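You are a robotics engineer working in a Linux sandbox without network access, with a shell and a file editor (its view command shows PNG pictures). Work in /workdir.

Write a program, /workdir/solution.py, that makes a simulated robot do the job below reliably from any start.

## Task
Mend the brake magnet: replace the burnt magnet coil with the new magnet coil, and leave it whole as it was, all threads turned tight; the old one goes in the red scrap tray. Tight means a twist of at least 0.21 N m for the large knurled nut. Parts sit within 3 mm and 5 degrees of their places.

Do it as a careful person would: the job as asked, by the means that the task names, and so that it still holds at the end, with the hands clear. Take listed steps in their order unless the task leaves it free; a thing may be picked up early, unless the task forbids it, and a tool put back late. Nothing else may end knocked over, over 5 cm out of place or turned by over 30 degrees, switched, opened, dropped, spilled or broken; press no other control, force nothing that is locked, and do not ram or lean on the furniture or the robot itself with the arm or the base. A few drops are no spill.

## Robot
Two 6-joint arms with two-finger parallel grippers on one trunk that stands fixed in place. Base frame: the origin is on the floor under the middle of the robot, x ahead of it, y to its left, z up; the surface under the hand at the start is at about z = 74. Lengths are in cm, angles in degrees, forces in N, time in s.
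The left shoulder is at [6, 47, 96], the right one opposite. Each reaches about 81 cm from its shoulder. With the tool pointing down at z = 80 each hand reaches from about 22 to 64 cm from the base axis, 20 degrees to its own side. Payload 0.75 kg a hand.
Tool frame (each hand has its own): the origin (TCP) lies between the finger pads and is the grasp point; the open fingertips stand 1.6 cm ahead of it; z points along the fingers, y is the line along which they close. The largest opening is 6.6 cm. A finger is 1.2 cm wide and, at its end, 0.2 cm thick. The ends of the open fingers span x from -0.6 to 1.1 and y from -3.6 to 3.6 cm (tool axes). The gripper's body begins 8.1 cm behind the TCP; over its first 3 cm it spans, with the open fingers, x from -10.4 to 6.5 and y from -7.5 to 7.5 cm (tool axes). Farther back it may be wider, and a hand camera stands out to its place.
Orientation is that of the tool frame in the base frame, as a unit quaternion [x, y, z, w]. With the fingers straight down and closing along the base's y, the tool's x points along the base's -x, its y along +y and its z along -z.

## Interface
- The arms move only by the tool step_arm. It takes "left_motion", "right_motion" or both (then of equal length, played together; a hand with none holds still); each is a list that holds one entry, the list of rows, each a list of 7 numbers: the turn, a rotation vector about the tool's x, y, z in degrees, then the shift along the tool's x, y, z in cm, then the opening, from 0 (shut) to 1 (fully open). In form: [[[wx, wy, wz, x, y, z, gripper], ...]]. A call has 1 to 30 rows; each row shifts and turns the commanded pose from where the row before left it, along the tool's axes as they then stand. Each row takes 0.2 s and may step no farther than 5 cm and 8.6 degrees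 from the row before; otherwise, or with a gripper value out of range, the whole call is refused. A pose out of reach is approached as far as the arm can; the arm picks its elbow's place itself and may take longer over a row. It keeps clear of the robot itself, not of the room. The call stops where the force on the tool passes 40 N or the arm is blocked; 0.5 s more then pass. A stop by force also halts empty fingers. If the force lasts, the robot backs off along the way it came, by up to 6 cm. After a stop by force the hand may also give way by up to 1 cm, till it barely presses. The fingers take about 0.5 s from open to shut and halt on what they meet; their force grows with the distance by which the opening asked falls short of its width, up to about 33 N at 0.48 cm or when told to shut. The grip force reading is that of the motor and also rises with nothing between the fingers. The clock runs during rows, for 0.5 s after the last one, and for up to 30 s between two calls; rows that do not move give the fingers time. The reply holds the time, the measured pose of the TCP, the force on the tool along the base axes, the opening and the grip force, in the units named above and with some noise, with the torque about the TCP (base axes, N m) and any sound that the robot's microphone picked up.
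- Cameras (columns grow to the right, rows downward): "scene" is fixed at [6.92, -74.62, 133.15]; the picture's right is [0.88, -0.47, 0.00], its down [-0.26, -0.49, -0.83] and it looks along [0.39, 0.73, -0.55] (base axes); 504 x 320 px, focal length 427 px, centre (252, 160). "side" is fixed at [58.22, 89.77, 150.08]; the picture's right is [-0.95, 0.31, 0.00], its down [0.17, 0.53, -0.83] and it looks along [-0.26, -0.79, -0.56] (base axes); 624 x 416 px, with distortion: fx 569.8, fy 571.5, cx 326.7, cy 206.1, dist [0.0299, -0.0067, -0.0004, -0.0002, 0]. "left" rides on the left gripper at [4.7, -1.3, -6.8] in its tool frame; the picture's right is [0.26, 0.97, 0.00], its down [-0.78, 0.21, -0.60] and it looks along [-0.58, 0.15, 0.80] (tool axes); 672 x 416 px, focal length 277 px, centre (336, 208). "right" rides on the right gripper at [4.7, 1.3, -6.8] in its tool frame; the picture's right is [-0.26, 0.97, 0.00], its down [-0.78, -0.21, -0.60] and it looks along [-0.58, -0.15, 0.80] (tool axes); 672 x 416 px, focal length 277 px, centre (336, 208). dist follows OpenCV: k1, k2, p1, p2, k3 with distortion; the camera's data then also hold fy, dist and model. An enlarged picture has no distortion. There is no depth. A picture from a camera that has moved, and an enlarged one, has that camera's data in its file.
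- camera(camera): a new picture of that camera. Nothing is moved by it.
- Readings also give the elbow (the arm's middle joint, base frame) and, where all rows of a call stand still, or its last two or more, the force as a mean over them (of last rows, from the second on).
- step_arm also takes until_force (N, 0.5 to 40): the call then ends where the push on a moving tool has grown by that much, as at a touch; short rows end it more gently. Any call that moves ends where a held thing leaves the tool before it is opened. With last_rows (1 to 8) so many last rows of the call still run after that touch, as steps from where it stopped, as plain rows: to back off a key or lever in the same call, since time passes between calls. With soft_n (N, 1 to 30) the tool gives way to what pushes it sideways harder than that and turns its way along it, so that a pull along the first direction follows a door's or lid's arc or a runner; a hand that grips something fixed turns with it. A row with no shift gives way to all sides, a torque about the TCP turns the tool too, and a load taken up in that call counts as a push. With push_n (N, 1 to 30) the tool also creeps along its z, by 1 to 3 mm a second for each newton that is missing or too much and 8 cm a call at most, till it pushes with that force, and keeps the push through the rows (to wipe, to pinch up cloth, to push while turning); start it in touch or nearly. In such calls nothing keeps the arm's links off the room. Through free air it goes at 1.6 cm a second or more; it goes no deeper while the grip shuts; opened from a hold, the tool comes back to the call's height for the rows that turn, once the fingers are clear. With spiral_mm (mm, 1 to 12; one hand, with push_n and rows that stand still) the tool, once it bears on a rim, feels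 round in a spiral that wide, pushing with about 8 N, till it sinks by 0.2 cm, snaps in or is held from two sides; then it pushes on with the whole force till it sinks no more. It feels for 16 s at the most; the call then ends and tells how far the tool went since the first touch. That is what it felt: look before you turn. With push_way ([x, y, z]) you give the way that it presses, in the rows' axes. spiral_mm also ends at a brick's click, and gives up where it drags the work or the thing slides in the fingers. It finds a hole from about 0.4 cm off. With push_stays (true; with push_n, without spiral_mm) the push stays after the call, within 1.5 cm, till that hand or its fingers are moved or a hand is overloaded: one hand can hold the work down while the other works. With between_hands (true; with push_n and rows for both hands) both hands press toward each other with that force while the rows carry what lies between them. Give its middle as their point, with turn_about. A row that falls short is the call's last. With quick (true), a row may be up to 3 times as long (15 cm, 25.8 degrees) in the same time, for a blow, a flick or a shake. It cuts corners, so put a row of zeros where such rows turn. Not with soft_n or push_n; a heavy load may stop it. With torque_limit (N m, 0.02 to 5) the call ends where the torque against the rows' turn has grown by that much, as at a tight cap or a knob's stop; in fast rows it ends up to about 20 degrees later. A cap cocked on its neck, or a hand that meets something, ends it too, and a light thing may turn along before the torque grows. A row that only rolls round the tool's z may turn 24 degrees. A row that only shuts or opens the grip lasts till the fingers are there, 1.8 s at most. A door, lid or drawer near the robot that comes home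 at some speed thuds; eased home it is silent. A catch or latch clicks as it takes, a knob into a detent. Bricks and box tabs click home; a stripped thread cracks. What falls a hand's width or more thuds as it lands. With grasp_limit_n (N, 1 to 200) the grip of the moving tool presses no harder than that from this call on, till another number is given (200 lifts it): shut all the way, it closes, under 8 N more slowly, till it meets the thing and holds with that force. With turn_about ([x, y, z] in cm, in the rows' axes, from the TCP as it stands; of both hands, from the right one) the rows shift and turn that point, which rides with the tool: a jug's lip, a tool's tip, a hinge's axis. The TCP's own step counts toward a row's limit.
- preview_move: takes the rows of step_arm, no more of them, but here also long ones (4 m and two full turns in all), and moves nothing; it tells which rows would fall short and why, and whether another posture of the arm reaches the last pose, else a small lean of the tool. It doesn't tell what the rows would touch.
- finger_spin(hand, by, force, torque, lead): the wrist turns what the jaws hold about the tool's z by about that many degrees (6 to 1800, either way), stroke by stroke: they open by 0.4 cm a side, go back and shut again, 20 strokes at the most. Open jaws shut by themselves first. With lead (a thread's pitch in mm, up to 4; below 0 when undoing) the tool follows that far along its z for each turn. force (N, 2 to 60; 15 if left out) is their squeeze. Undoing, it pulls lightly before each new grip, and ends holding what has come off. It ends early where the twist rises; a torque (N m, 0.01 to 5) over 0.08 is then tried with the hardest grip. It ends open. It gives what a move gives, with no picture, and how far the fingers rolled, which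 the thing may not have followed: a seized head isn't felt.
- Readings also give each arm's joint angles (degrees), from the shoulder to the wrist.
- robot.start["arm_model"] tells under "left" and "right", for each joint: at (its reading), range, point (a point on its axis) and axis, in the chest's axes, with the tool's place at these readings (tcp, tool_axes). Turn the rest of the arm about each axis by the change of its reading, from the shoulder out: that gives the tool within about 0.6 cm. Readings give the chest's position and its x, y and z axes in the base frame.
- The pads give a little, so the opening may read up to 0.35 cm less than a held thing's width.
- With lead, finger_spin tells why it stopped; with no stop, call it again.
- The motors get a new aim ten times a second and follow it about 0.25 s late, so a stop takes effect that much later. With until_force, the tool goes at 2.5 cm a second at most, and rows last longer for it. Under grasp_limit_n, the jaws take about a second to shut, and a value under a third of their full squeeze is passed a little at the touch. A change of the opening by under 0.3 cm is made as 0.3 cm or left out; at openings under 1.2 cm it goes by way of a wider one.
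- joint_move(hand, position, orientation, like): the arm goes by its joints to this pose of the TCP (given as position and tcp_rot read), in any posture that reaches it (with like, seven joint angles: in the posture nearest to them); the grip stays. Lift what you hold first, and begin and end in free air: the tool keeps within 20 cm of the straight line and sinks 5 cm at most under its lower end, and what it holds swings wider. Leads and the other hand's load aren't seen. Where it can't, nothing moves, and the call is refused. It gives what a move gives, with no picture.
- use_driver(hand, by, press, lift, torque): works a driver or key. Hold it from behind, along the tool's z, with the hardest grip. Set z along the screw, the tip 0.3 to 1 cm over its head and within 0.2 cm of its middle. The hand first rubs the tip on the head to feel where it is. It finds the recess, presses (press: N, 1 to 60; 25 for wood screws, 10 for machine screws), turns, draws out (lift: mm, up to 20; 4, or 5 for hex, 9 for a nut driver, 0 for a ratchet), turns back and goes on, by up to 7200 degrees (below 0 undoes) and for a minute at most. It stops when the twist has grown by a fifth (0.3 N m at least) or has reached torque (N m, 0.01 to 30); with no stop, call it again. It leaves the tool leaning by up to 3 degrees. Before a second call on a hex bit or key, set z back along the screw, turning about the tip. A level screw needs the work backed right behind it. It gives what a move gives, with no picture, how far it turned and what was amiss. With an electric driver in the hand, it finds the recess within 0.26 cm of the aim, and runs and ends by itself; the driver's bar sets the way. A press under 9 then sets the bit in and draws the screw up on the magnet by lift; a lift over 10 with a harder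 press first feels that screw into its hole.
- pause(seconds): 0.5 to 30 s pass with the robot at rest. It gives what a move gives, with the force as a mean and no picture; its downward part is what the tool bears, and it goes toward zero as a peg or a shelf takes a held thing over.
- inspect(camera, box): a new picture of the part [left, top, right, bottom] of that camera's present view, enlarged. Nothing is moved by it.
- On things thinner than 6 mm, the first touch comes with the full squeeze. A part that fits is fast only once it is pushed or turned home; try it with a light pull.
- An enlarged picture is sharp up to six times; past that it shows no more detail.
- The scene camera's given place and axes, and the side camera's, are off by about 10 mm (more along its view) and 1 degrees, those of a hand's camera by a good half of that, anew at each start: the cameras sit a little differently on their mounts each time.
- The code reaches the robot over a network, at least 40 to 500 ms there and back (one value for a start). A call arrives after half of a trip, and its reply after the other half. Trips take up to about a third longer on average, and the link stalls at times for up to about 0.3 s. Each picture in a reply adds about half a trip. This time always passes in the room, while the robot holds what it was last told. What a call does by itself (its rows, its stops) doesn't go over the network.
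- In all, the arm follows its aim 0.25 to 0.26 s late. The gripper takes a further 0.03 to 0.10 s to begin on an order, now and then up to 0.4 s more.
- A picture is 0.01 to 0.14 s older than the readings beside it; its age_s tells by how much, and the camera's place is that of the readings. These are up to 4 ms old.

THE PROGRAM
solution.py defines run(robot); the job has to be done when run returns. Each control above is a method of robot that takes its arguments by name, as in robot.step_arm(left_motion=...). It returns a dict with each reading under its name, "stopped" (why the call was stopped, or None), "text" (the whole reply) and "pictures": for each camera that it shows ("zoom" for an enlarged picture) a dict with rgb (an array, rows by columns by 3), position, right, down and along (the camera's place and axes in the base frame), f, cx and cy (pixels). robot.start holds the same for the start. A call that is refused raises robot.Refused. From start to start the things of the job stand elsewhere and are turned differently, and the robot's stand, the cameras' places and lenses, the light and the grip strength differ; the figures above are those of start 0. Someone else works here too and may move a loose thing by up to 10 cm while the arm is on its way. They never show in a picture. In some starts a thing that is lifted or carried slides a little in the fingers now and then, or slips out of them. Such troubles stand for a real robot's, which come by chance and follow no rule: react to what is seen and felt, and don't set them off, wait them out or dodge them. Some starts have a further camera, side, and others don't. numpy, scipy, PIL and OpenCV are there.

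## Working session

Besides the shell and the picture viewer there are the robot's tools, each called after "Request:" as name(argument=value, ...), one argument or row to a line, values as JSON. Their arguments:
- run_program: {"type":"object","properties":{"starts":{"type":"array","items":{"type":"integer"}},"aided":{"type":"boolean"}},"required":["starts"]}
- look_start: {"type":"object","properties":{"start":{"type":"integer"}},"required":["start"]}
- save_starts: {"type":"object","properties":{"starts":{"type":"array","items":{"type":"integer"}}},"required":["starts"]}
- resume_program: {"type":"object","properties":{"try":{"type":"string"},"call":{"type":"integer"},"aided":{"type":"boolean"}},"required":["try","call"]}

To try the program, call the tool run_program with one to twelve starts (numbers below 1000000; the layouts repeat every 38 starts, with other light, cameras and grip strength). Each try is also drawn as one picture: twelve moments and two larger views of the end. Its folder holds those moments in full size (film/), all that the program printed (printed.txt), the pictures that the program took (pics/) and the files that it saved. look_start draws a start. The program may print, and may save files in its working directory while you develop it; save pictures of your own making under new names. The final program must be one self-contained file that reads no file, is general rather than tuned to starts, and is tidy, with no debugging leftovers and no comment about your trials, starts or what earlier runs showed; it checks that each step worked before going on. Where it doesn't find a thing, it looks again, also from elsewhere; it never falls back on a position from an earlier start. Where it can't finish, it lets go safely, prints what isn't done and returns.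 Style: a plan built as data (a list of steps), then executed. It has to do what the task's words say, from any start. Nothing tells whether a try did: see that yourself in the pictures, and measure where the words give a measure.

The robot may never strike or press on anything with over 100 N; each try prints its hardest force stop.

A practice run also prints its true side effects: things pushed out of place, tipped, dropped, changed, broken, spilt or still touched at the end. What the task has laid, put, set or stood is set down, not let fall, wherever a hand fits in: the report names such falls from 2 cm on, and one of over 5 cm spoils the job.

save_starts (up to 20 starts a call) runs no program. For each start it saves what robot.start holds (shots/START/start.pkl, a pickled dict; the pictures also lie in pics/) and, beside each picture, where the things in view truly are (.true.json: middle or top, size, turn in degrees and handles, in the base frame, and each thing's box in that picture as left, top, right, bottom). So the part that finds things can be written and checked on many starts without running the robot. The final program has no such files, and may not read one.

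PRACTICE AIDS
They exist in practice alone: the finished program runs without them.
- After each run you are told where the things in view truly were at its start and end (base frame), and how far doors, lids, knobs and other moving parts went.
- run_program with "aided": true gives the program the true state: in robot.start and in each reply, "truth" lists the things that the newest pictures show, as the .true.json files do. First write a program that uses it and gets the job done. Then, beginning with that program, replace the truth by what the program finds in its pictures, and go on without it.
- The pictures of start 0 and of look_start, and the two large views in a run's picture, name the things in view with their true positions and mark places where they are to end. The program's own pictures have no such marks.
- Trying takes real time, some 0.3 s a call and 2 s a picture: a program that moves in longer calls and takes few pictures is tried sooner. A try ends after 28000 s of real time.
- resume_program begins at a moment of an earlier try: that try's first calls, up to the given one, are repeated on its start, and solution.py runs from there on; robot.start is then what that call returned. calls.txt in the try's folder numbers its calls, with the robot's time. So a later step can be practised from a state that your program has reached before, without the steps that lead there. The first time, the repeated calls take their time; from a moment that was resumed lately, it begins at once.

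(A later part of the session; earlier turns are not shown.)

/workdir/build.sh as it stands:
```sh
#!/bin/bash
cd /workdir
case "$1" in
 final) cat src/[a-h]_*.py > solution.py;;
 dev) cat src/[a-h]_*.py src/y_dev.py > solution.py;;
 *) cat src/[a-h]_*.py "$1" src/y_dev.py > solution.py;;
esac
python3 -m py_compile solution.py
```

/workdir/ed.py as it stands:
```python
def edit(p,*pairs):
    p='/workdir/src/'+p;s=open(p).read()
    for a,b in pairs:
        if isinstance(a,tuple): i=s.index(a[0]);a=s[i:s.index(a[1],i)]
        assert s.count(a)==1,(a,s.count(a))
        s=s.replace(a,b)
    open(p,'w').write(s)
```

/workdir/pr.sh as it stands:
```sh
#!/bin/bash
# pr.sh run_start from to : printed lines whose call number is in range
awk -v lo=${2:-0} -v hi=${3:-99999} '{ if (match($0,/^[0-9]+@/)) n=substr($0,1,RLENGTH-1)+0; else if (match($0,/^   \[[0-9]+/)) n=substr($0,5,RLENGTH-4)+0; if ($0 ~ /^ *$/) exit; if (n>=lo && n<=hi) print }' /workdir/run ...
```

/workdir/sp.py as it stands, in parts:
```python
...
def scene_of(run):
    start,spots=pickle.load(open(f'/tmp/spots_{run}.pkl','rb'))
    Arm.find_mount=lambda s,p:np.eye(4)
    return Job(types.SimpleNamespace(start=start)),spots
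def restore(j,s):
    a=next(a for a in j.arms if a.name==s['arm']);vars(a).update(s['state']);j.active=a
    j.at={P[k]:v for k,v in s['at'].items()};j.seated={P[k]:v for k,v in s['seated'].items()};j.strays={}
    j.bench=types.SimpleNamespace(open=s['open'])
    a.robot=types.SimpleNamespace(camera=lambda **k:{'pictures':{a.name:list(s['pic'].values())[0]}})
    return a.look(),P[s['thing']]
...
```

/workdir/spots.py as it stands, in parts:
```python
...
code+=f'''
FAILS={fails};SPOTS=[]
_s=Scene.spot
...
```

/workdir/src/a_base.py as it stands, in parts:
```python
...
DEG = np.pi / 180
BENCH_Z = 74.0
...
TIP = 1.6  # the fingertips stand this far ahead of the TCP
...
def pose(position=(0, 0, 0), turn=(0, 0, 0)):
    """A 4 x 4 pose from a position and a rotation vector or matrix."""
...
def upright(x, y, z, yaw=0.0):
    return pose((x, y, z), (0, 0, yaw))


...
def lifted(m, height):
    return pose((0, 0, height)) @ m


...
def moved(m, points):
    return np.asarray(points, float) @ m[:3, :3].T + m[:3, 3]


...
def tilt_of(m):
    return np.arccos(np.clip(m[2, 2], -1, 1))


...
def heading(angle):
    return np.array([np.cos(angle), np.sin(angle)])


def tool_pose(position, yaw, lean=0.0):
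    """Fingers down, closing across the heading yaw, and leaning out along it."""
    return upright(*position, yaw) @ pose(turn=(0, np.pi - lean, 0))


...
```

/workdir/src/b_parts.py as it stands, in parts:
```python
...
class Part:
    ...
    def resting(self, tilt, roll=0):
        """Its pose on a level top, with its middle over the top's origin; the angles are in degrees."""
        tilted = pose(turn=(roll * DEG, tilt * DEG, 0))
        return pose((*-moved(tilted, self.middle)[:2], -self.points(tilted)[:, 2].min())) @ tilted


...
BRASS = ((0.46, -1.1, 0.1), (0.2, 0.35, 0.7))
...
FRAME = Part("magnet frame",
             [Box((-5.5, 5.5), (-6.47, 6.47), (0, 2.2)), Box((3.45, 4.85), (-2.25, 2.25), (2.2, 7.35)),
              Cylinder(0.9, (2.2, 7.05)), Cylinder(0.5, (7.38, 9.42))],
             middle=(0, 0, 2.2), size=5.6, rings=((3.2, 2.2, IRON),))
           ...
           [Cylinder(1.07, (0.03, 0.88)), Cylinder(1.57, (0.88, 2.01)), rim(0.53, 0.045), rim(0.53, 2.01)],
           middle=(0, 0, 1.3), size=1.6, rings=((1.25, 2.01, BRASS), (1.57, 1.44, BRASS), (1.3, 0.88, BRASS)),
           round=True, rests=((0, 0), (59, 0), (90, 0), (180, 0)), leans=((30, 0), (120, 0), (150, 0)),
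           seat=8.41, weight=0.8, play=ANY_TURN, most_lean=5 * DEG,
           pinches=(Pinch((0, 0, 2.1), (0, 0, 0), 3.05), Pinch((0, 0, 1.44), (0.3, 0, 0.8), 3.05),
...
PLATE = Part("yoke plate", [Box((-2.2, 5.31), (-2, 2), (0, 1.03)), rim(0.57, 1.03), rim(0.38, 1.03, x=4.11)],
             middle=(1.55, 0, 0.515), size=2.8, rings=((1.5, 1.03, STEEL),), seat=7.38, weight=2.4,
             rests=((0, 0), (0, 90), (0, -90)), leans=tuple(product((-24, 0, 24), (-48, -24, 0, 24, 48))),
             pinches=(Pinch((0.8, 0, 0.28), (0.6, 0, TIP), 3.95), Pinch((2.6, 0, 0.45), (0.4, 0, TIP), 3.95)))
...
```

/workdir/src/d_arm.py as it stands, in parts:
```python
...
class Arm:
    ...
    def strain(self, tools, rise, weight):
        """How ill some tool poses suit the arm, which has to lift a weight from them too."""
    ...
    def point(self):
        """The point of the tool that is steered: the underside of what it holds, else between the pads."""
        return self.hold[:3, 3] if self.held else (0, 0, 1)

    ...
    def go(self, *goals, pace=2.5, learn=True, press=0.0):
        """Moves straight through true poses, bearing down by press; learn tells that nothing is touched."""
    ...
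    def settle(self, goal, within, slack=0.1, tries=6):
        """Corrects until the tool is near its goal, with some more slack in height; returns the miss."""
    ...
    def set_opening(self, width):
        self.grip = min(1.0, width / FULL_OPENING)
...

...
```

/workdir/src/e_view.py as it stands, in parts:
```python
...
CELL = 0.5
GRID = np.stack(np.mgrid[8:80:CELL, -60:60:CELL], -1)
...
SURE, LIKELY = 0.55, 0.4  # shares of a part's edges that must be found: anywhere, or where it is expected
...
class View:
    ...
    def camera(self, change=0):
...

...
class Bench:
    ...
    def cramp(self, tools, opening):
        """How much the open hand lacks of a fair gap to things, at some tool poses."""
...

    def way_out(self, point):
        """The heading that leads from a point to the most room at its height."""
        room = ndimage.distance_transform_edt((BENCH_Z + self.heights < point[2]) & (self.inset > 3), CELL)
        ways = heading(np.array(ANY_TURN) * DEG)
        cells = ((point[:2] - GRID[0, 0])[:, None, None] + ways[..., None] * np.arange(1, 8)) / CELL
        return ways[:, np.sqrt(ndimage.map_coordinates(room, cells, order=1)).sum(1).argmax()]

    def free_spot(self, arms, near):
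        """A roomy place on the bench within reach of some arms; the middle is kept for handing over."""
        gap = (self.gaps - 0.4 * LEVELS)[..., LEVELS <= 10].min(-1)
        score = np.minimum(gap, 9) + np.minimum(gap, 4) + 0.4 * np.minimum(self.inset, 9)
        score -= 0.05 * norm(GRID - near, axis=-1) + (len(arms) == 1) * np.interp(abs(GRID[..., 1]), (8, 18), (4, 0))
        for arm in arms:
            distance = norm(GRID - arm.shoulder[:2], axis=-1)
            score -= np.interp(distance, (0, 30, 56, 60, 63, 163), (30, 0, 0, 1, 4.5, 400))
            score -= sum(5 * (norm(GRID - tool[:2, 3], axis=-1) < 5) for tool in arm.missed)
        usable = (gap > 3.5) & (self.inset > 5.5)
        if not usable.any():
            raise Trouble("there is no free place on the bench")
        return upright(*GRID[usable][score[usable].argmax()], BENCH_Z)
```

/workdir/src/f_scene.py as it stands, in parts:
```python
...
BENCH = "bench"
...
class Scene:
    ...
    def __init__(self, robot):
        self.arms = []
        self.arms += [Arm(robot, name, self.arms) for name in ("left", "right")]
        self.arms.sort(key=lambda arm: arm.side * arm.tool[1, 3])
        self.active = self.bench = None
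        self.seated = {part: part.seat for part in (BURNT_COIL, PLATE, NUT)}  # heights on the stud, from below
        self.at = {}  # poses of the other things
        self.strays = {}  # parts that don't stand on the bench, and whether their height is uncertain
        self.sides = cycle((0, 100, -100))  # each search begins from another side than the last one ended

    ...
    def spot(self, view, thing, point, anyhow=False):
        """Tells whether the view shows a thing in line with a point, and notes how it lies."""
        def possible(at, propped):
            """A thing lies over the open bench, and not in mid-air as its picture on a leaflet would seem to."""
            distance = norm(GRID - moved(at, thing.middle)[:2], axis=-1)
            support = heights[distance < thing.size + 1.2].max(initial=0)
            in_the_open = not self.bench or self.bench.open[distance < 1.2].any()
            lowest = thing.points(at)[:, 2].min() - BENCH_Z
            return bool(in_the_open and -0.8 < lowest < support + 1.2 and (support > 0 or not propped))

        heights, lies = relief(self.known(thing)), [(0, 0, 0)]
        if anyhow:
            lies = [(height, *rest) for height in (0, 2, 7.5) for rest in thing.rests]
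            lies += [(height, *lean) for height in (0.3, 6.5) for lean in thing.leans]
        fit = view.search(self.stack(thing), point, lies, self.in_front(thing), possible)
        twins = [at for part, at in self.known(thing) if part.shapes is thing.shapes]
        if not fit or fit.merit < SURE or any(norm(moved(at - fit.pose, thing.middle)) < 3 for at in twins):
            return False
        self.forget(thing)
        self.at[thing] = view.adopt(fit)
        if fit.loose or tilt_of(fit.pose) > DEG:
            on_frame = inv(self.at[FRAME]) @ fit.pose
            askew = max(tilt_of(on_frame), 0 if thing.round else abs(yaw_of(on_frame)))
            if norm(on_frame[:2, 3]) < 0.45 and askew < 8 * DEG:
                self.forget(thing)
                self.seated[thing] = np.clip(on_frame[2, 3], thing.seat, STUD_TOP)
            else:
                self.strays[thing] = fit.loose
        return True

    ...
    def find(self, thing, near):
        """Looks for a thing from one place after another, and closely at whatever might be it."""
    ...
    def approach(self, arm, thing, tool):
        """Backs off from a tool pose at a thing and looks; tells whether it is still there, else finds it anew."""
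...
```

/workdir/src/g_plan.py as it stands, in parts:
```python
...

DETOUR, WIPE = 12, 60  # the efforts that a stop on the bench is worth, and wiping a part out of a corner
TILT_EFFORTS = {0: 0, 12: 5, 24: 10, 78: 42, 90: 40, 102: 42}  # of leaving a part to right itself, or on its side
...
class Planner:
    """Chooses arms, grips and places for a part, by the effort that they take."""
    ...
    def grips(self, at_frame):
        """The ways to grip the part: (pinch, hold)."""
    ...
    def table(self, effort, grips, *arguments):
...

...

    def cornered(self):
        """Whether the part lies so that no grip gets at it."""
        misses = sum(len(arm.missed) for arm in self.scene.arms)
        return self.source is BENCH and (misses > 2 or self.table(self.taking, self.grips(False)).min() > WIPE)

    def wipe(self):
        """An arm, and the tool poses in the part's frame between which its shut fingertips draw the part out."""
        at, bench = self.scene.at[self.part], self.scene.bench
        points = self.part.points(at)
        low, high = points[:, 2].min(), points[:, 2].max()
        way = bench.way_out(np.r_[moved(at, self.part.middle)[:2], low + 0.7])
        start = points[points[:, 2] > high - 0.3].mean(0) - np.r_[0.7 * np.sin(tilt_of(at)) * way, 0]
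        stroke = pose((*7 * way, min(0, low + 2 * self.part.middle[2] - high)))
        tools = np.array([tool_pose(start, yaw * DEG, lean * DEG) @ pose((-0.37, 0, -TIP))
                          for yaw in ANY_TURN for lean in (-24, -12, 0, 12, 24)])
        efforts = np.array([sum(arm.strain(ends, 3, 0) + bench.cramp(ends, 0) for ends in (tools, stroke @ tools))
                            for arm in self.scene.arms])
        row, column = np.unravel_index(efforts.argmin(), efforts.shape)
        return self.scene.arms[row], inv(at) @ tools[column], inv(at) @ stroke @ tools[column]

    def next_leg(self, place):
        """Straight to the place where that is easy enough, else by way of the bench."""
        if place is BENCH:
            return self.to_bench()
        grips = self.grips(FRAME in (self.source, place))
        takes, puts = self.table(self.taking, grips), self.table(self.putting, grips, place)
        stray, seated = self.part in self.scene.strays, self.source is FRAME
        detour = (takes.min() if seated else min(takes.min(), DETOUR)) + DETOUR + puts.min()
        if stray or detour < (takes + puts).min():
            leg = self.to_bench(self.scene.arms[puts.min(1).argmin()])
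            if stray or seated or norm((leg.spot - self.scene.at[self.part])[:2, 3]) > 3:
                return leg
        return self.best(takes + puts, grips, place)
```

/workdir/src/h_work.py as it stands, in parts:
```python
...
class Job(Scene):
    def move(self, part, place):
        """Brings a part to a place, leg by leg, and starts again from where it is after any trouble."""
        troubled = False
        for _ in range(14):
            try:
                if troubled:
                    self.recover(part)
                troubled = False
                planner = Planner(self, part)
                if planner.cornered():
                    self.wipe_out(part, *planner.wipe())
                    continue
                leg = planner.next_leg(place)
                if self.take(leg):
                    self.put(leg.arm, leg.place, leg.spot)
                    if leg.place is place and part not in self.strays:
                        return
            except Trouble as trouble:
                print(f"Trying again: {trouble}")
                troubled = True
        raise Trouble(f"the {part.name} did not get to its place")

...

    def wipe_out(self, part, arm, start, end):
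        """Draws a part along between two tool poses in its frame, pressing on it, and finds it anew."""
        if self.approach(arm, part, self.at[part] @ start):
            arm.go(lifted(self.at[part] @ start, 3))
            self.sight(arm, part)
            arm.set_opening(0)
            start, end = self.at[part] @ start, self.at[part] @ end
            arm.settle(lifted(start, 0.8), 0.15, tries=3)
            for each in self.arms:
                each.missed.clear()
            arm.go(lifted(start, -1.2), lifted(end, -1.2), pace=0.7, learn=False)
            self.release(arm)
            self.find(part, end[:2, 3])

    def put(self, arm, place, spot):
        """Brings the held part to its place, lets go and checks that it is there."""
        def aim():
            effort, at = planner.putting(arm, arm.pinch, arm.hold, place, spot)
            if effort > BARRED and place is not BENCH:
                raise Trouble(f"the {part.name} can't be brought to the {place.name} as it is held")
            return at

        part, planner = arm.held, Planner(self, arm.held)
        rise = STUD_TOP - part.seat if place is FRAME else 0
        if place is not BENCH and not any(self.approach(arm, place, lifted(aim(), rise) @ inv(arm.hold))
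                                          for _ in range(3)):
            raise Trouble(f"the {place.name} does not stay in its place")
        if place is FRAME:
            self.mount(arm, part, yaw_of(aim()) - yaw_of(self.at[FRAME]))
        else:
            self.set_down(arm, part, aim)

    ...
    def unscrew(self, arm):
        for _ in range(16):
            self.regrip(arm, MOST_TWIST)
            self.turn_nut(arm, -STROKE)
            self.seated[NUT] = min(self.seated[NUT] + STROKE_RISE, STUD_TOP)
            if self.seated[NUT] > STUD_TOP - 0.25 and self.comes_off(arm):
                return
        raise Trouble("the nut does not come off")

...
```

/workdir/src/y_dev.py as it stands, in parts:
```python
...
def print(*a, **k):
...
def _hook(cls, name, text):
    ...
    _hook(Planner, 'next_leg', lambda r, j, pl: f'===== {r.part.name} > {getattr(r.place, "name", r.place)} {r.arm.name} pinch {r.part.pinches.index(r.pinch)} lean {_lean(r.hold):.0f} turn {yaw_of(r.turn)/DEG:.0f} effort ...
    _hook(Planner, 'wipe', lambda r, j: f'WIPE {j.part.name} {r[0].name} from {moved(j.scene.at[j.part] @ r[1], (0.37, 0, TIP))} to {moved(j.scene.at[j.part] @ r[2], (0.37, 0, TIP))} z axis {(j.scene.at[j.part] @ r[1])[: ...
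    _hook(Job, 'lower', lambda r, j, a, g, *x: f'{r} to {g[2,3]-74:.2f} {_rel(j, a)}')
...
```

View /workdir/v/a.png

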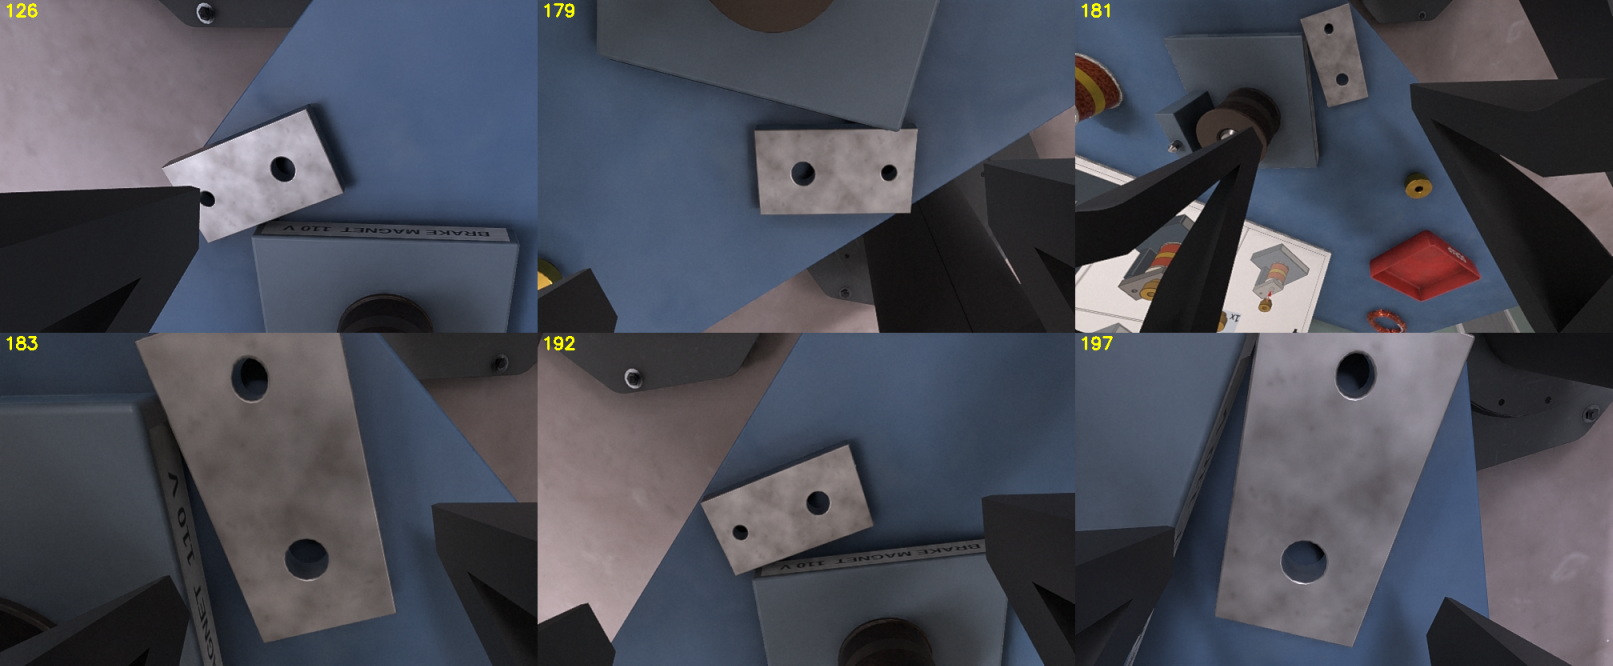

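```bash
cd /workdir; cp -r src src_037; cat > e1.py <<'E'
from ed import edit
edit('b_parts.py',
('''           middle=(0, 0, 1.3), size=1.6, rings=((1.25, 2.01, BRASS), (1.57, 1.44, BRASS), (1.3, 0.88, BRASS)),
''','''           middle=(0, 0, 1.3), size=1.6,
           rings=((1.25, 2.01, BRASS), (1.57, 1.7, BRASS), (1.57, 1.2, BRASS), (1.07, 0.5, BRASS), (1.3, 0.88, BRASS)),
'''))
edit('e_view.py',
(('    def way_out(self, point):','    def free_spot('),'''    def ways_out(self, point):
        """The headings from a point, each with a score for the room that it leads to at that height."""
        room = ndimage.distance_transform_edt((BENCH_Z + self.heights < point[2]) & (self.inset > 3), CELL).clip(max=8)
        ways = heading(np.array(ANY_TURN) * DEG)
        cells = ((point[:2] - GRID[0, 0])[:, None, None] + ways[..., None] * np.arange(1, 8)) / CELL
        return zip(ways.T, np.sqrt(ndimage.map_coordinates(room, cells, order=1)).sum(1))

    def shows(self, point, eye):
        """Whether a point lies over the open bench, and can be seen from the eye past the clutter."""
        sight = np.linspace(point, eye, 60) - (*GRID[0, 0], BENCH_Z)
        buried = ndimage.map_coordinates(self.clutter, sight.T[:2] / CELL, order=1) - sight[:, 2]
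        return buried.max() < 4 and self.open[norm(GRID - point[:2], axis=-1) < 2].any()

    def free_spot('''))
edit('f_scene.py',
(('        def possible(at, propped):','        heights, lies ='),'''        def possible(at, propped):
            """A thing rests on something, and not in or behind a leaflet as its picture there would seem to."""
            middle = moved(at, thing.middle)
            near = norm(GRID - middle[:2], axis=-1) < thing.size + 1.2
            rests = -0.8 < thing.points(at)[:, 2].min() - BENCH_Z < heights[near].max(initial=0) + 1.2
            leans = (heights + (self.bench.clutter if self.bench else 0))[near].any()
            return rests and (leans or not propped) and (not self.bench or self.bench.shows(middle, eye))

        eye = view.camera()[:3, 3]
        heights, lies ='''),
('''        if not fit or fit.merit < SURE or any(norm(moved(at - fit.pose, thing.middle)) < 3 for at in twins):
            return False
''','''        if (not fit or fit.merit < SURE + 0.15 * fit.loose
                or any(norm(moved(at - fit.pose, thing.middle)) < 3 for at in twins)):
            return False
'''),
("  # each search begins from another side than the last one ended","  # degrees round a place from which to look at it, in turn"))
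edit('g_plan.py',
("DETOUR, WIPE = 12, 60  # the efforts that a stop on the bench is worth, and wiping a part out of a corner","DETOUR, NUDGE = 12, 60  # the efforts that a stop on the bench is worth, and nudging a part out of a corner"),
(('    def cornered(self):','    def next_leg('),'''    def cornered(self):
        """Whether the part lies so that no grip gets at it; the plate is flat, and has few grips to try."""
        if self.source is FRAME:
            return False
        misses = sum(len(arm.missed) for arm in self.scene.arms)
        return self.table(self.taking, self.grips(False)).min() + 21 * misses + 30 * (self.part is PLATE) > NUDGE

    def nudge(self):
        """An arm, and the tool poses in the part's frame between which its shut fingertips bring the part out.

        A part that lies flat is best pushed from behind, any other is dragged down by its top.
        """
        at, bench = self.scene.at[self.part], self.scene.bench
        points, middle, slant = self.part.points(at), moved(at, self.part.middle), np.sin(tilt_of(at))
        low, high, flat = points[:, 2].min(), points[:, 2].max(), slant < 0.15
        hands = np.array([tool_pose((0, 0, 0), yaw * DEG, lean * DEG) @ pose((-0.37, 0, -TIP))
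                          for yaw in ANY_TURN for lean in (-24, -12, 0, 12, 24)])
        options = []
        for (way, room), arm in product(bench.ways_out(np.r_[middle[:2], low + 0.7]), self.scene.arms):
            behind = np.r_[middle[:2] - way * (((middle - points)[:, :2] @ way).max() + 1.2), low + 0.4]
            top = points[points[:, 2] > high - 0.3].mean(0) - np.r_[0.7 * slant * way, 0]
            drop = min(0, low + 2 * self.part.middle[2] - high)
            for start, stroke, depth in ((behind, (*9 * way, 0), 0), (top, (*7 * way, drop), 1)):
                path = [pose(start + np.multiply(stroke, share)) @ hands for share in (0, 0.5, 1)]
                efforts = sum(arm.strain(tools, 3, 0) + bench.cramp(tools, 0) for tools in path) / 1.5
                ends = [inv(at) @ lifted(tools[efforts.argmin()], -depth) for tools in path[::2]]
                options.append((efforts.min() - 3 * room + 30 * (flat == bool(depth)), arm, *ends))
        return min(options, key=lambda option: option[0])[1:]

    def next_leg('''))
edit('h_work.py',
("self.wipe_out(part, *planner.wipe())","self.nudge_out(part, *planner.nudge())"),
("for _ in range(14):","for _ in range(16):"),
(('    def wipe_out(self','    def put(self'),'''    def nudge_out(self, part, arm, start, end):
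        """Draws the shut fingertips between two tool poses in a part's frame, and finds the part anew."""
        if self.approach(arm, part, self.at[part] @ start):
            arm.go(lifted(self.at[part] @ start, 4))
            self.sight(arm, part)
            arm.set_opening(0)
            start, end = self.at[part] @ start, self.at[part] @ end
            arm.settle(lifted(start, 1.6), 0.15, tries=3)
            for each in self.arms:
                each.missed.clear()
            arm.go(start, end, pace=0.7, learn=False)
            arm.go(lifted(arm.tool, 2.5), lifted(arm.tool, 5.5), pace=1.5)
            self.find(part, end[:2, 3])

    def put(self'''))
edit('y_dev.py',("_hook(Planner, 'wipe',","_hook(Planner, 'nudge',"))
E
cat ed.py; python e1.py; ./build.sh dev; python -c "import solution"; cat lib.py
```

```text
def edit(p,*pairs):
    p='/workdir/src/'+p;s=open(p).read()
    for a,b in pairs:
        if isinstance(a,tuple): i=s.index(a[0]);a=s[i:s.index(a[1],i)]
        assert s.count(a)==1,(a,s.count(a))
        s=s.replace(a,b)
    open(p,'w').write(s)
import pickle,time,types,glob,sys,json
exec(''.join(open(f).read() for f in sorted(glob.glob('/workdir/src/[a-h]_*.py'))))
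np.set_printoptions(precision=2,suppress=True,linewidth=220,sign=' ',floatmode='fixed')
def load(run):
    if not run.startswith('runs'): run=sorted(glob.glob(f'/workdir/runs/*{run}'))[-1]
    return pickle.load(open(run+'/log.pkl','rb'))  File "solution.py", line 956
    def free_spot(    def free_spot(self, arms, near):
                      ^^^
SyntaxError: invalid syntax
Traceback (most recent call last):
  File "<string>", line 1, in <module>
    import solution
  File "/workdir/solution.py", line 956
    def free_spot(    def free_spot(self, arms, near):
                      ^^^
SyntaxError: invalid syntax
```

```bash
cd /workdir; sed -i 's/    def free_spot(    def free_spot(/    def free_spot(/' src/e_view.py; sed -i 's/        heights, lies =        heights, lies =/        heights, lies =/' src/f_scene.py; sed -i 's/    def next_leg(    def next_leg(/    def next_leg(/' src/g_plan.py; sed -i 's/    def put(self    def put(self/    def put(self/' src/h_work.py; cat > e1.py <<'E'
from ed import edit
edit('g_plan.py',
(('    def cornered(self):','    def nudge('),'''    def cornered(self):
        """Whether the part lies so that no grip gets at it; the flat plate's grips fail soonest."""
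        misses, most = sum(len(arm.missed) for arm in self.scene.arms), NUDGE / 2 if self.part is PLATE else NUDGE
        return self.source is BENCH and (misses > 2 or self.table(self.taking, self.grips(False)).min() > most)

'''))
E
python e1.py; ./build.sh dev; python -c "import solution"; sed -i "s/j.bench=types.SimpleNamespace(open=s\['open'\])/j.bench=Bench.__new__(Bench);j.bench.open=s['open'];j.bench.clutter=(2+2.7*ndimage.distance_transform_edt(~s['open'],CELL))*(~s['open'])*(GRID[...,0]>30)/" sp.py; python sp.py 037_start57 63 68 72 100 102 103
```

```text
Traceback (most recent call last):
  File "/workdir/sp.py", line 17, in <module>
    j,spots=scene_of(sys.argv[1]);want=list(map(int,sys.argv[2:]));ims=[];last=[None]
            ~~~~~~~~^^^^^^^^^^^^^
  File "/workdir/sp.py", line 7, in scene_of
    start,spots=pickle.load(open(f'/tmp/spots_{run}.pkl','rb'))
                            ~~~~^^^^^^^^^^^^^^^^^^^^^^^^^^^^^^
FileNotFoundError: [Errno 2] No such file or directory: '/tmp/spots_037_start57.pkl'
```

```bash
cd /workdir; ls /tmp/spots_*; python spots.py 037_start57 168 2>&1 | tail -5
```

```text
/tmp/spots_034_start38.pkl
/tmp/spots_036_start57.pkl
/tmp/spots_036_start62.pkl
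  File "/workdir/rp.py", line 35, in replay
    try: ns['run'](r)
         ~~~~~~~~~^^^
  File "sol", line 1632, in run
NameError: name '_L' is not defined. Did you mean: '_s'?
```

```bash
cd /workdir; sed -i 's/^FAILS={fails};SPOTS=\[\]/FAILS={fails};SPOTS=[];import types;_L=[types.SimpleNamespace(log=[])]/' spots.py; (python spots.py 037_start60 2>&1 | tail -2 ) > /tmp/s60.txt & python spots.py 037_start57 168 2>&1 | tail -5; python sp.py 037_start57 63 68 72 100 102 103 164 166; ./pr.sh 037_start60 380 9999 200 | head -60
```

```text
30
63 True 0.60/0.60/137 t90 [ 27.99  13.21  75.57] y146 loose False T [27.5, 13.2, 75.5] 56.0 90 7.0s 
68 False 0.51/0.51/133 t90 [ 28.05  13.00  75.57] y147 loose False T [27.5, 13.2, 75.5] 56.0 90 6.0s 
72 True 0.83/0.83/124 t90 [ 28.20  13.12  75.57] y147 loose False T [27.5, 13.2, 75.5] 56.0 90 5.9s 
100 True 0.83/0.83/126 t90 [ 28.23  13.06  75.57] y147 loose False T [27.5, 13.2, 75.5] 56.0 90 5.8s 
102 False    T [27.5, 13.2, 75.5] 56.0 90 0.7s 
103 False 0.66/0.66/85 t141 [ 29.92 -12.72  77.83] y-82 loose True T [27.5, 13.2, 75.5] 56.0 90 7.0s 
164 True 0.84/0.84/128 t90 [ 28.17  13.08  75.57] y147 loose False T [27.5, 13.2, 75.5] 56.0 90 5.2s 
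166 False    T [27.5, 13.2, 75.5] 56.0 90 0.6s 
380@1071 settle 0.1 miss [ 0.11 -0.06  0.17]
384@1080 check_hold [-0.21 -0.    1.58] lean 30.7 rel [-7.8  13.38  4.26] tilt 12.2 yaw -174.7 T[30.8, 22.0, 78.3] 89.0 11
386@1084 lower True to 1.10 rel [-7.58 13.15  0.91] tilt 11.7 yaw -175.5
391@1090 spot yoke plate l True m0.74/0.74/234 [ 30.61  21.43  74.52] y179.3 t0 T[31.0, 21.7, 74.5] 88.0 0
391@1090 next_leg ===== yoke plate > bench left pinch 0 lean -0 turn 0 efforts 0.7 0.3 tilt 0 [ 30.5  21.5]
393@1099 confirm yoke plate l True m0.91/0.91/235 [ 30.56  21.6   74.52] y179.5 t0 T[31.0, 21.7, 74.5] 88.0 0
395@1102 confirm yoke plate l True m0.97/0.97/160 [ 30.55  21.65  74.52] y179.7 t0 T[31.0, 21.7, 74.5] 88.0 0
   [402 step_arm t=1114.9]  ['heard: thud']
Trying again: DROPPED yoke plate at [ 35.13   3.02]
408@1124 confirm magnet frame l True m0.61/0.61/639 [ 38.75   7.55  74.  ] y-5.4 t0 T[39.4, 8.2, 78.7] -97.0 0
411@1129 spot yoke plate l True m0.96/0.96/212 [ 34.93   2.88  76.66] y142.8 t0 STRAY True T[35.9, 3.2, 76.7] 52.0 0
411@1129 next_leg ===== yoke plate > bench left pinch 1 lean -23 turn 0 efforts 55.6 5.8 tilt 0 [ 31.  21.]
413@1143 confirm yoke plate l True m0.93/0.93/245 [ 35.2    2.86  76.88] y143.2 t1 STRAY True T[35.9, 3.2, 76.7] 52.0 0
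415@1146 confirm yoke plate l True m0.93/0.93/244 [ 35.28   2.86  76.8 ] y143.3 t1 STRAY True T[35.9, 3.2, 76.7] 52.0 0
422@1156 settle 0.1 miss [-0.64 -0.53  0.22]
426@1164 settle 0.5 miss [ 0.72  0.6  -0.35]
428@1170 check_hold [-1.96  0.09  3.17] lean -21.9 rel [-9.95 12.02  3.3 ] tilt 0.6 yaw 38.0 T[31.6, 21.9, 77.6] -59.0 0
431@1176 lower True to 0.00 rel [-9.95 11.97  0.21] tilt 0.3 yaw 36.0
434@1180 confirm yoke plate l True m0.81/0.81/195 [ 31.24  21.21  74.52] y30.8 t0 T[31.6, 21.8, 74.5] -61.0 0
434@1180 next_leg ===== yoke plate > bench left pinch 0 lean -0 turn 0 efforts 1.3 0.0 tilt 0 [ 31.  21.]
436@1189 confirm yoke plate l True m0.87/0.87/196 [ 31.17  21.29  74.52] y30.4 t0 T[31.6, 21.8, 74.5] -61.0 0
438@1192 confirm yoke plate l True m0.82/0.82/198 [ 31.2   21.36  74.52] y30.8 t0 T[31.6, 21.8, 74.5] -61.0 0
   [445 step_arm t=1207.9]  ['heard: thud']
Trying again: DROPPED yoke plate at [ 45.04   9.3 ]
451@1217 confirm magnet frame l True m0.75/0.75/642 [ 38.6    8.22  74.  ] y-5.8 t0 T[39.4, 8.2, 78.7] -97.0 0
454@1222 spot yoke plate l False m0.00/0.00/8 at [ 34.17   3.76  74.52] T[50.7, 14.7, 75.8] 177.0 47
455@1222 spot yoke plate l False m0.00/0.00/0 at [ 40.15   8.07  81.89] T[50.7, 14.7, 75.8] 177.0 47
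456@1222 spot yoke plate l False m0.54/0.54/176 at [ 49.5   14.5   74.52] T[50.7, 14.7, 75.8] 177.0 47
457@1222 spot yoke plate l False m0.00/0.00/0 at [ 16.84 -44.16  74.52] T[50.7, 14.7, 75.8] 177.0 47
460@1252 spot yoke plate l False m0.33/0.33/221 at [ 50.24  16.03  74.52] T[50.7, 14.7, 75.8] 177.0 47
461@1252 spot yoke plate l False m0.00/0.00/0 at [ 40.15   8.07  81.89] T[50.7, 14.7, 75.8] 177.0 47
462@1252 spot yoke plate l False m0.00/0.00/0 at [ 37.5    5.5   74.52] T[50.7, 14.7, 75.8] 177.0 47
463@1252 spot yoke plate l False m0.00/0.00/0 at [ 62.98   5.84  74.52] T[50.7, 14.7, 75.8] 177.0 47
466@1279 spot yoke plate l False m0.38/0.38/244 at [ 50.16  17.3   74.52] T[50.7, 14.7, 75.8] 177.0 47
467@1279 spot yoke plate l False m0.00/0.00/0 at [ 40.15   8.07  81.89] T[50.7, 14.7, 75.8] 177.0 47
468@1279 spot yoke plate l False m0.00/0.00/0 at [ 64.5   29.5   74.52] T[50.7, 14.7, 75.8] 177.0 47
469@1279 spot yoke plate l False m0.00/0.00/0 at [ 35.89  10.67  74.52] T[50.7, 14.7, 75.8] 177.0 47
472@1307 spot yoke plate l False m0.00/0.00/0 at [ 41.     2.5   74.52] T[50.7, 14.7, 75.8] 177.0 47
473@1307 spot yoke plate l False m0.00/0.00/0 at [ 40.15   8.07  81.89] T[50.7, 14.7, 75.8] 177.0 47
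474@1307 spot yoke plate l False m0.00/0.00/0 at [ 62.5   36.    74.52] T[50.7, 14.7, 75.8] 177.0 47
475@1307 spot yoke plate l False m0.27/0.27/191 at [ 18.    59.5   74.52] T[50.7, 14.7, 75.8] 177.0 47
478@1344 spot yoke plate l False m0.47/0.47/244 at [ 49.8   14.09  74.52] T[50.7, 14.7, 75.8] 177.0 47
479@1344 spot yoke plate l False m0.00/0.00/0 at [ 40.15   8.07  81.89] T[50.7, 14.7, 75.8] 177.0 47
480@1344 spot yoke plate l False m0.00/0.00/0 at [ 41.18   8.01  74.52] T[50.7, 14.7, 75.8] 177.0 47
481@1344 spot yoke plate l False m0.00/0.00/0 at [ 69.    16.5   74.52] T[50.7, 14.7, 75.8] 177.0 47
484@1395 spot yoke plate l False m0.38/0.38/244 at [ 50.26  15.89  74.52] T[50.7, 14.7, 75.8] 177.0 47
485@1395 spot yoke plate l False m0.00/0.00/0 at [ 40.15   8.07  81.89] T[50.7, 14.7, 75.8] 177.0 47
486@1395 spot yoke plate l False m0.00/0.00/0 at [ 39.5    4.    74.52] T[50.7, 14.7, 75.8] 177.0 47
487@1395 spot yoke plate l False m0.37/0.37/148 at [ 22.   -52.    74.52] T[50.7, 14.7, 75.8] 177.0 47
490@1438 spot yoke plate l False m0.48/0.48/245 at [ 50.24  15.94  74.52] T[50.7, 14.7, 75.8] 177.0 47
491@1438 spot yoke plate l False m0.00/0.00/0 at [ 40.15   8.07  81.89] T[50.7, 14.7, 75.8] 177.0 47
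492@1438 spot yoke plate l False m0.00/0.00/0 at [ 74.    47.5   74.52] T[50.7, 14.7, 75.8] 177.0 47
493@1438 spot yoke plate l False m0.00/0.00/0 at [ 76.09  52.94  74.52] T[50.7, 14.7, 75.8] 177.0 47
496@1462 spot yoke plate l False m0.44/0.44/244 at [ 50.19  17.2   74.52] T[50.7, 14.7, 75.8] 177.0 47
497@1462 spot yoke plate l False m0.00/0.00/0 at [ 40.15   8.07  81.89] T[50.7, 14.7, 75.8] 177.0 47
498@1462 spot yoke plate l False m0.00/0.00/0 at [ 59.5   10.5   74.52] T[50.7, 14.7, 75.8] 177.0 47
499@1462 spot yoke plate l False m0.00/0.00/0 at [ 69.45  16.69  74.52] T[50.7, 14.7, 75.8] 177.0 47
502@1487 spot yoke plate l False m0.00/0.00/0 at [ 50.27  15.69  74.52] T[50.7, 14.7, 75.8] 177.0 47
503@1487 spot yoke plate l False m0.00/0.00/0 at [ 40.15   8.07  81.89] T[50.7, 14.7, 75.8] 177.0 47
504@1487 spot yoke plate l False m0.00/0.00/0 at [ 75.11  33.94  74.52] T[50.7, 14.7, 75.8] 177.0 47
```

```bash
cd /workdir; cat > e1.py <<'E'
from ed import edit
edit('g_plan.py',
(('    def cornered(self):','    def nudge('),'''    def cornered(self):
        """Whether the part lies so that no grip gets at it; a plate flat on the bench needs room on both sides."""
        if self.source is FRAME:
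            return False
        most = NUDGE / 2 if self.part is PLATE and PLATE not in self.scene.strays else NUDGE
        misses = sum(len(arm.missed) for arm in self.scene.arms)
        return misses > 2 or self.table(self.taking, self.grips(False)).min() > most

'''))
E
python e1.py; sleep 120; cat /tmp/s60.txt
```

```text
(no output)
```

```bash
cd /workdir; for i in $(seq 50); do [ -s /tmp/s60.txt ] && break; sleep 6; done; cat /tmp/s60.txt; python sp.py 037_start60 456 460 466 478 484 490 496 502 462 463 468 474 481
```

```text
92
456 True 0.90/0.90/181 t46 [ 49.46  14.58  76.08] y-92 loose True T [50.7, 14.7, 75.8] 177.0 47 10.3s 
460 True 0.87/0.87/221 t47 [ 49.76  14.82  76.04] y-91 loose True T [50.7, 14.7, 75.8] 177.0 47 13.1s 
462 False 0.00/0.00/0 t0 [ 37.50   5.50  74.52] y0 loose False T [50.7, 14.7, 75.8] 177.0 47 17.3s 
463 False    T [50.7, 14.7, 75.8] 177.0 47 1.6s 
466 True 0.96/0.96/244 t47 [ 49.51  15.00  76.09] y-92 loose True T [50.7, 14.7, 75.8] 177.0 47 12.5s 
468 False    T [50.7, 14.7, 75.8] 177.0 47 1.3s 
474 False    T [50.7, 14.7, 75.8] 177.0 47 1.3s 
478 True 0.86/0.86/239 t48 [ 49.75  15.38  75.94] y-91 loose True T [50.7, 14.7, 75.8] 177.0 47 21.0s 
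481 False    T [50.7, 14.7, 75.8] 177.0 47 1.5s 
484 True 0.82/0.82/244 t47 [ 49.85  14.94  75.95] y-91 loose True T [50.7, 14.7, 75.8] 177.0 47 13.7s 
490 True 0.83/0.83/245 t48 [ 49.92  14.99  75.99] y-92 loose True T [50.7, 14.7, 75.8] 177.0 47 10.6s 
496 True 0.92/0.92/244 t47 [ 49.20  15.05  75.96] y-92 loose True T [50.7, 14.7, 75.8] 177.0 47 11.5s 
502 True 0.93/0.93/223 t47 [ 50.28  14.54  75.92] y-92 loose True T [50.7, 14.7, 75.8] 177.0 47 9.2s 
```

```bash
cd /workdir; (cat exp/drop.py; echo "TESTS = [(NUT,BENCH,'f'),(PLATE,BENCH,'ff'),(BURNT_COIL,TRAY,'ft'),(NEW_COIL,BENCH,'ft')]") > exp/x38.py; ./build.sh exp/x38.py; cat > t72.py <<'E'
from lib import *
from sp import scene_of,restore
j,spots=scene_of('037_start60')
s=[s for s in spots if s['i']==456][0]
v,th=restore(j,s);j.bench.inset=np.minimum(GRID[...,0]-26,75-GRID[...,0]);print(j.spot(v,th,s['point'],True))
def show():
    t0=time.time();p=Planner(j,PLATE);print('cornered',p.cornered(),p.table(p.taking,p.grips(False)).min());a,s,e=p.nudge();at=j.at[PLATE]
    print(moved(at,PLATE.middle),a.name,moved(at@s,(.37,0,TIP)),moved(at@e,(.37,0,TIP)),(at@s)[:3,2],(at@s)[:3,0],'%.1f'%(time.time()-t0))
show()
j.strays={}
print(j.at[FRAME][:3,3])
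for loc in [(-7.6,0,90),(-7.6,3,-90),(0,8.6,0),(-3,-8.6,10),(7.7,0,90)]:
    j.at[PLATE]=j.at[FRAME]@upright(loc[0],loc[1],0,loc[2]*DEG)@PLATE.resting(0);show()
E
python t72.py
```

```text
True
cornered True 241.42629784214904
[ 49.46  14.58  76.08] left [ 50.73  14.10  76.85] [ 47.23  20.16  74.24] [ 0.41 -0.00 -0.91] [ 0.91 -0.00  0.41] 4.7
[ 38.60   8.22  74.00]
cornered True 66.13321617949214
[ 31.04   8.98  74.52] left [ 31.04   3.85  74.40] [ 31.04  12.85  74.40] [ 0.18 -0.10 -0.98] [-0.85  0.49 -0.21] 4.4
cornered True 68.48956421272574
[ 31.34  11.97  74.52] left [ 31.34   6.83  74.40] [ 31.34  15.83  74.40] [ 0.21  0.00 -0.98] [-0.98 -0.00 -0.21] 3.7
cornered True 67.351710296606
[ 39.47  16.78  74.52] left [ 34.33  16.78  74.40] [ 43.33  16.78  74.40] [ 0.10 -0.18 -0.98] [-0.49  0.85 -0.21] 4.1
cornered True 68.67704670696064
[34.76 -0.03 74.52] right [ 31.11   3.62  74.40] [37.47 -2.75 74.40] [ 0.18  0.10 -0.98] [-0.85 -0.49 -0.21] 4.3
cornered True 104.84581344798444
[ 46.27   7.45  74.52] left [ 44.91   2.41  74.40] [ 47.24  11.10  74.40] [ 0.18  0.10 -0.98] [ 0.85  0.49  0.21] 4.3
```

Request:
run_program(
  starts=[61,57,60,62],
  aided=true,
)

```text
start 61: the program ran to its end; ended at 1263 s after 464 calls; force stops 0; side effects: bm coil on the floor; bm burnt was dropped, not set down; bm yoke was dropped, not set down; bm coil was dropped, not set down; bm nut was dropped, not set down; picture: runs/038_start61/film.png
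truly, at the start (base frame, cm): brake magnet frame middle [38.0, -4.7, 78.7], turned -137.0 degrees; new magnet coil middle [46.8, -17.9, 76.5], turned -106.0 degrees; yoke plate middle [39.0, -5.9, 81.8], turned -137.0 degrees; large knurled nut middle [38.0, -4.7, 83.4], turned -137.0 degrees; burnt magnet coil middle [38.0, -4.7, 78.7], turned -137.0 degrees; scrap top [44.5, 32.0, 74.4], turned -90.0 degrees; red scrap tray middle [44.5, 32.0, 75.5], turned -90.0 degrees; leaflet middle [65.4, -1.8, 87.3], turned -82.0 degrees
truly, at the end (base frame, cm): brake magnet frame middle [38.0, -4.7, 78.7], turned -137.0 degrees; new magnet coil middle [-26.5, -11.4, 2.6], turned -19.0 degrees; yoke plate middle [61.9, 30.9, 74.5], turned 74.0 degrees; large knurled nut middle [33.9, 14.7, 75.0], turned 83.0 degrees; burnt magnet coil middle [44.4, 32.0, 76.9], turned 59.0 degrees; scrap top [44.6, 32.0, 74.4], turned -90.0 degrees; red scrap tray middle [44.6, 32.0, 75.5], turned -90.0 degrees
                                                                                                                                                                                                                                                                                                                                                                                                                                                                                                                                                                                                                                                                                                                                                                                                                                                                                                                                                                                                                                                                                                                                                                                                                                                                                                                                                                                                                                    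                                                                                                                                                                                                                                                                                                                                                                                                                                                                                                                                                                                                                                                                                                                                                                                                                                                    
   [320 step_arm t=768.4]  ['heard: thud']
Trying again: DROPPED new coil at [ 34.03 -11.65]
   [357 step_arm t=840.9]  ['heard: thud']
   [358 step_arm t=842.3]  ['heard: thud']
Trying again: DROPPED new coil at [ 40.23  30.88]
RESULT k106 y38 y43 b43 b45 n37 n? the new coil is nowhere to be seen

start 57: the program ran to its end; ended at 995 s after 423 calls; force stops 3, the hardest at 48 N; side effects: bm nut was dropped, not set down; bm yoke was dropped, not set down; picture: runs/038_start57/film.png
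truly, at the start (base frame, cm): brake magnet frame middle [36.1, 10.8, 78.7], turned -123.0 degrees; new magnet coil middle [28.7, -15.7, 76.5], turned 68.0 degrees; yoke plate middle [37.4, 10.0, 81.8], turned -123.0 degrees; large knurled nut middle [36.1, 10.8, 83.4], turned -123.0 degrees; burnt magnet coil middle [36.1, 10.8, 78.7], turned -123.0 degrees; scrap top [34.5, 32.0, 74.4], turned -90.0 degrees; red scrap tray middle [34.5, 32.0, 75.5], turned -90.0 degrees; leaflet middle [57.6, 8.4, 87.3], turned -91.0 degrees; tied wire hank middle [57.6, 49.0, 74.6], turned -110.0 degrees
truly, at the end (base frame, cm): brake magnet frame middle [36.1, 10.8, 78.7], turned -123.0 degrees; new magnet coil middle [44.4, 47.2, 76.5], turned -79.0 degrees; yoke plate middle [47.7, 37.3, 74.5], turned 74.0 degrees; large knurled nut middle [36.2, 50.1, 75.0], turned 128.0 degrees; burnt magnet coil middle [33.8, 32.0, 76.9], turned -28.0 degrees; scrap top [34.6, 32.5, 74.4], turned -91.0 degrees; red scrap tray middle [34.6, 32.5, 75.5], turned -91.0 degrees; tied wire hank middle [57.6, 49.0, 74.6], turned -110.0 degrees; magnet wire reel middle [58.5, -41.0, 79.8], turned 0.0 degrees; leaflet middle [57.8, 8.3, 87.3], turned -92.0 degrees
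                                                                                                                                                                                                                                                                                                                                                                                                                                                                                                                                                                                                                                                                                                                                                                                                                                                                                                                                                                                                                                                                                                                                                                                                                                                                                                                                                                                                                                                                                                                                                                                                                                                                                                                                                                                                                                                                                                                                                                                                                                     
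Trying again: DROPPED new coil at [ 41.43  34.99]
   [385 step_arm t=909.8] row 3 (left hand): the force on the tool passed its limit at 42 N (the readings []
Trying again: row 3 (left hand): the force on the tool passed its limit at 42 N (the readings are from after the stop)
   [388 step_arm t=915.9] row 3 (left hand): the force on the tool passed its limit at 42 N (the readings []
Trying again: row 3 (left hand): the force on the tool passed its limit at 42 N (the readings are from after the stop)
RESULT k121 y36 y45 b35 b36 n42 n73

start 60: the program ran to its end; ended at 1011 s after 353 calls; force stops 0; side effects: bm nut was dropped, not set down; bm yoke was dropped, not set down; bm coil was dropped, not set down; picture: runs/038_start60/film.png
truly, at the start (base frame, cm): brake magnet frame middle [39.4, 8.2, 78.7], turned -97.0 degrees; new magnet coil middle [43.2, -6.1, 76.5], turned -53.0 degrees; yoke plate middle [40.9, 8.0, 81.8], turned -97.0 degrees; large knurled nut middle [39.4, 8.2, 83.4], turned -97.0 degrees; burnt magnet coil middle [39.4, 8.2, 78.7], turned -97.0 degrees; scrap top [39.5, 37.0, 74.4], turned -90.0 degrees; red scrap tray middle [39.5, 37.0, 75.5], turned -90.0 degrees; leaflet middle [60.3, 21.4, 87.3], turned -94.0 degrees
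truly, at the end (base frame, cm): brake magnet frame middle [39.4, 8.2, 78.7], turned -97.0 degrees; new magnet coil middle [32.7, 22.1, 76.5], turned 124.0 degrees; yoke plate middle [35.6, -18.0, 74.5], turned -92.0 degrees; large knurled nut middle [42.3, 21.6, 75.0], turned -4.0 degrees; burnt magnet coil middle [39.6, 36.9, 76.9], turned 29.0 degrees; scrap top [39.5, 37.0, 74.4], turned -90.0 degrees; red scrap tray middle [39.5, 37.0, 75.5], turned -90.0 degrees; leaflet middle [60.3, 21.4, 87.3], turned -94.0 degrees
2 y48 y37 b70 b31 n39 n33
                                                                                                                                                                                                                                                                                                                                                                                                                                                                                                                                                                                                                                                                                                                                                                                                                                                                                                                                                                                                                                                                                                                                                                                                                                                                                                                                                                                                                                                                                                                                                                                                                                                                                                                                                                                                                                                                                                                 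                                                                                                                                                                                                                                                                                                                                                                       
Trying again: DROPPED burnt coil at [ 36.89  44.14]
   [294 step_arm t=870.4]  ['heard: thud']
Trying again: DROPPED new coil at [ 34.63   3.25]
   [329 step_arm t=951.2]  ['heard: thud']
Trying again: DROPPED new coil at [ 31.99  34.39]
RESULT k62 y48 y37 b70 b31 n39 n33

start 62: the program ran to its end; ended at 402 s after 130 calls; force stops 0; side effects: bm nut on the floor; picture: runs/038_start62/film.png
truly, at the start (base frame, cm): brake magnet frame middle [42.8, 3.1, 78.7], turned -84.0 degrees; new magnet coil middle [55.1, -10.9, 76.5], turned -132.0 degrees; yoke plate middle [44.3, 3.2, 81.8], turned -84.0 degrees; large knurled nut middle [42.8, 3.1, 83.4], turned -84.0 degrees; burnt magnet coil middle [42.8, 3.1, 78.7], turned -84.0 degrees; scrap top [49.5, 27.0, 74.4], turned -90.0 degrees; red scrap tray middle [49.5, 27.0, 75.5], turned -90.0 degrees
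truly, at the end (base frame, cm): brake magnet frame middle [42.8, 3.1, 78.7], turned -84.0 degrees; new magnet coil middle [55.1, -10.9, 76.5], turned -132.0 degrees; yoke plate middle [44.3, 3.2, 81.8], turned -84.0 degrees; large knurled nut middle [1.7, 39.3, 1.5], turned -157.0 degrees; burnt magnet coil middle [42.8, 3.1, 78.7], turned -84.0 degrees; scrap top [49.5, 27.0, 74.4], turned -90.0 degrees; red scrap tray middle [49.5, 27.0, 75.5], turned -90.0 degrees
57.0 90
130@396 spot knurled nut r False m0.00/0.00/0 at [ 41.97   2.86  83.71] T[1.7, 39.3, 1.5] -157.0 90
RESULT k? the knurled nut is nowhere to be seen
                                                                                                                                                                                                                                                                                                                                                                                                                                                                                                                                                                                                                                                                                                                                                                                                                                                                                                                                                                                                                                                                                                                                                                                                                                                                                                                                                                                                                                                                                                                                                                                                                                                                                                                                                                                                                                        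                                                                                                                                                                                                                                                                                                                                                                                                                                                
   [57 step_arm t=167.4]  ['heard: thud']
Trying again: DROPPED knurled nut at [ 38.14   1.79]
RESULT k? the knurled nut is nowhere to be seen
```

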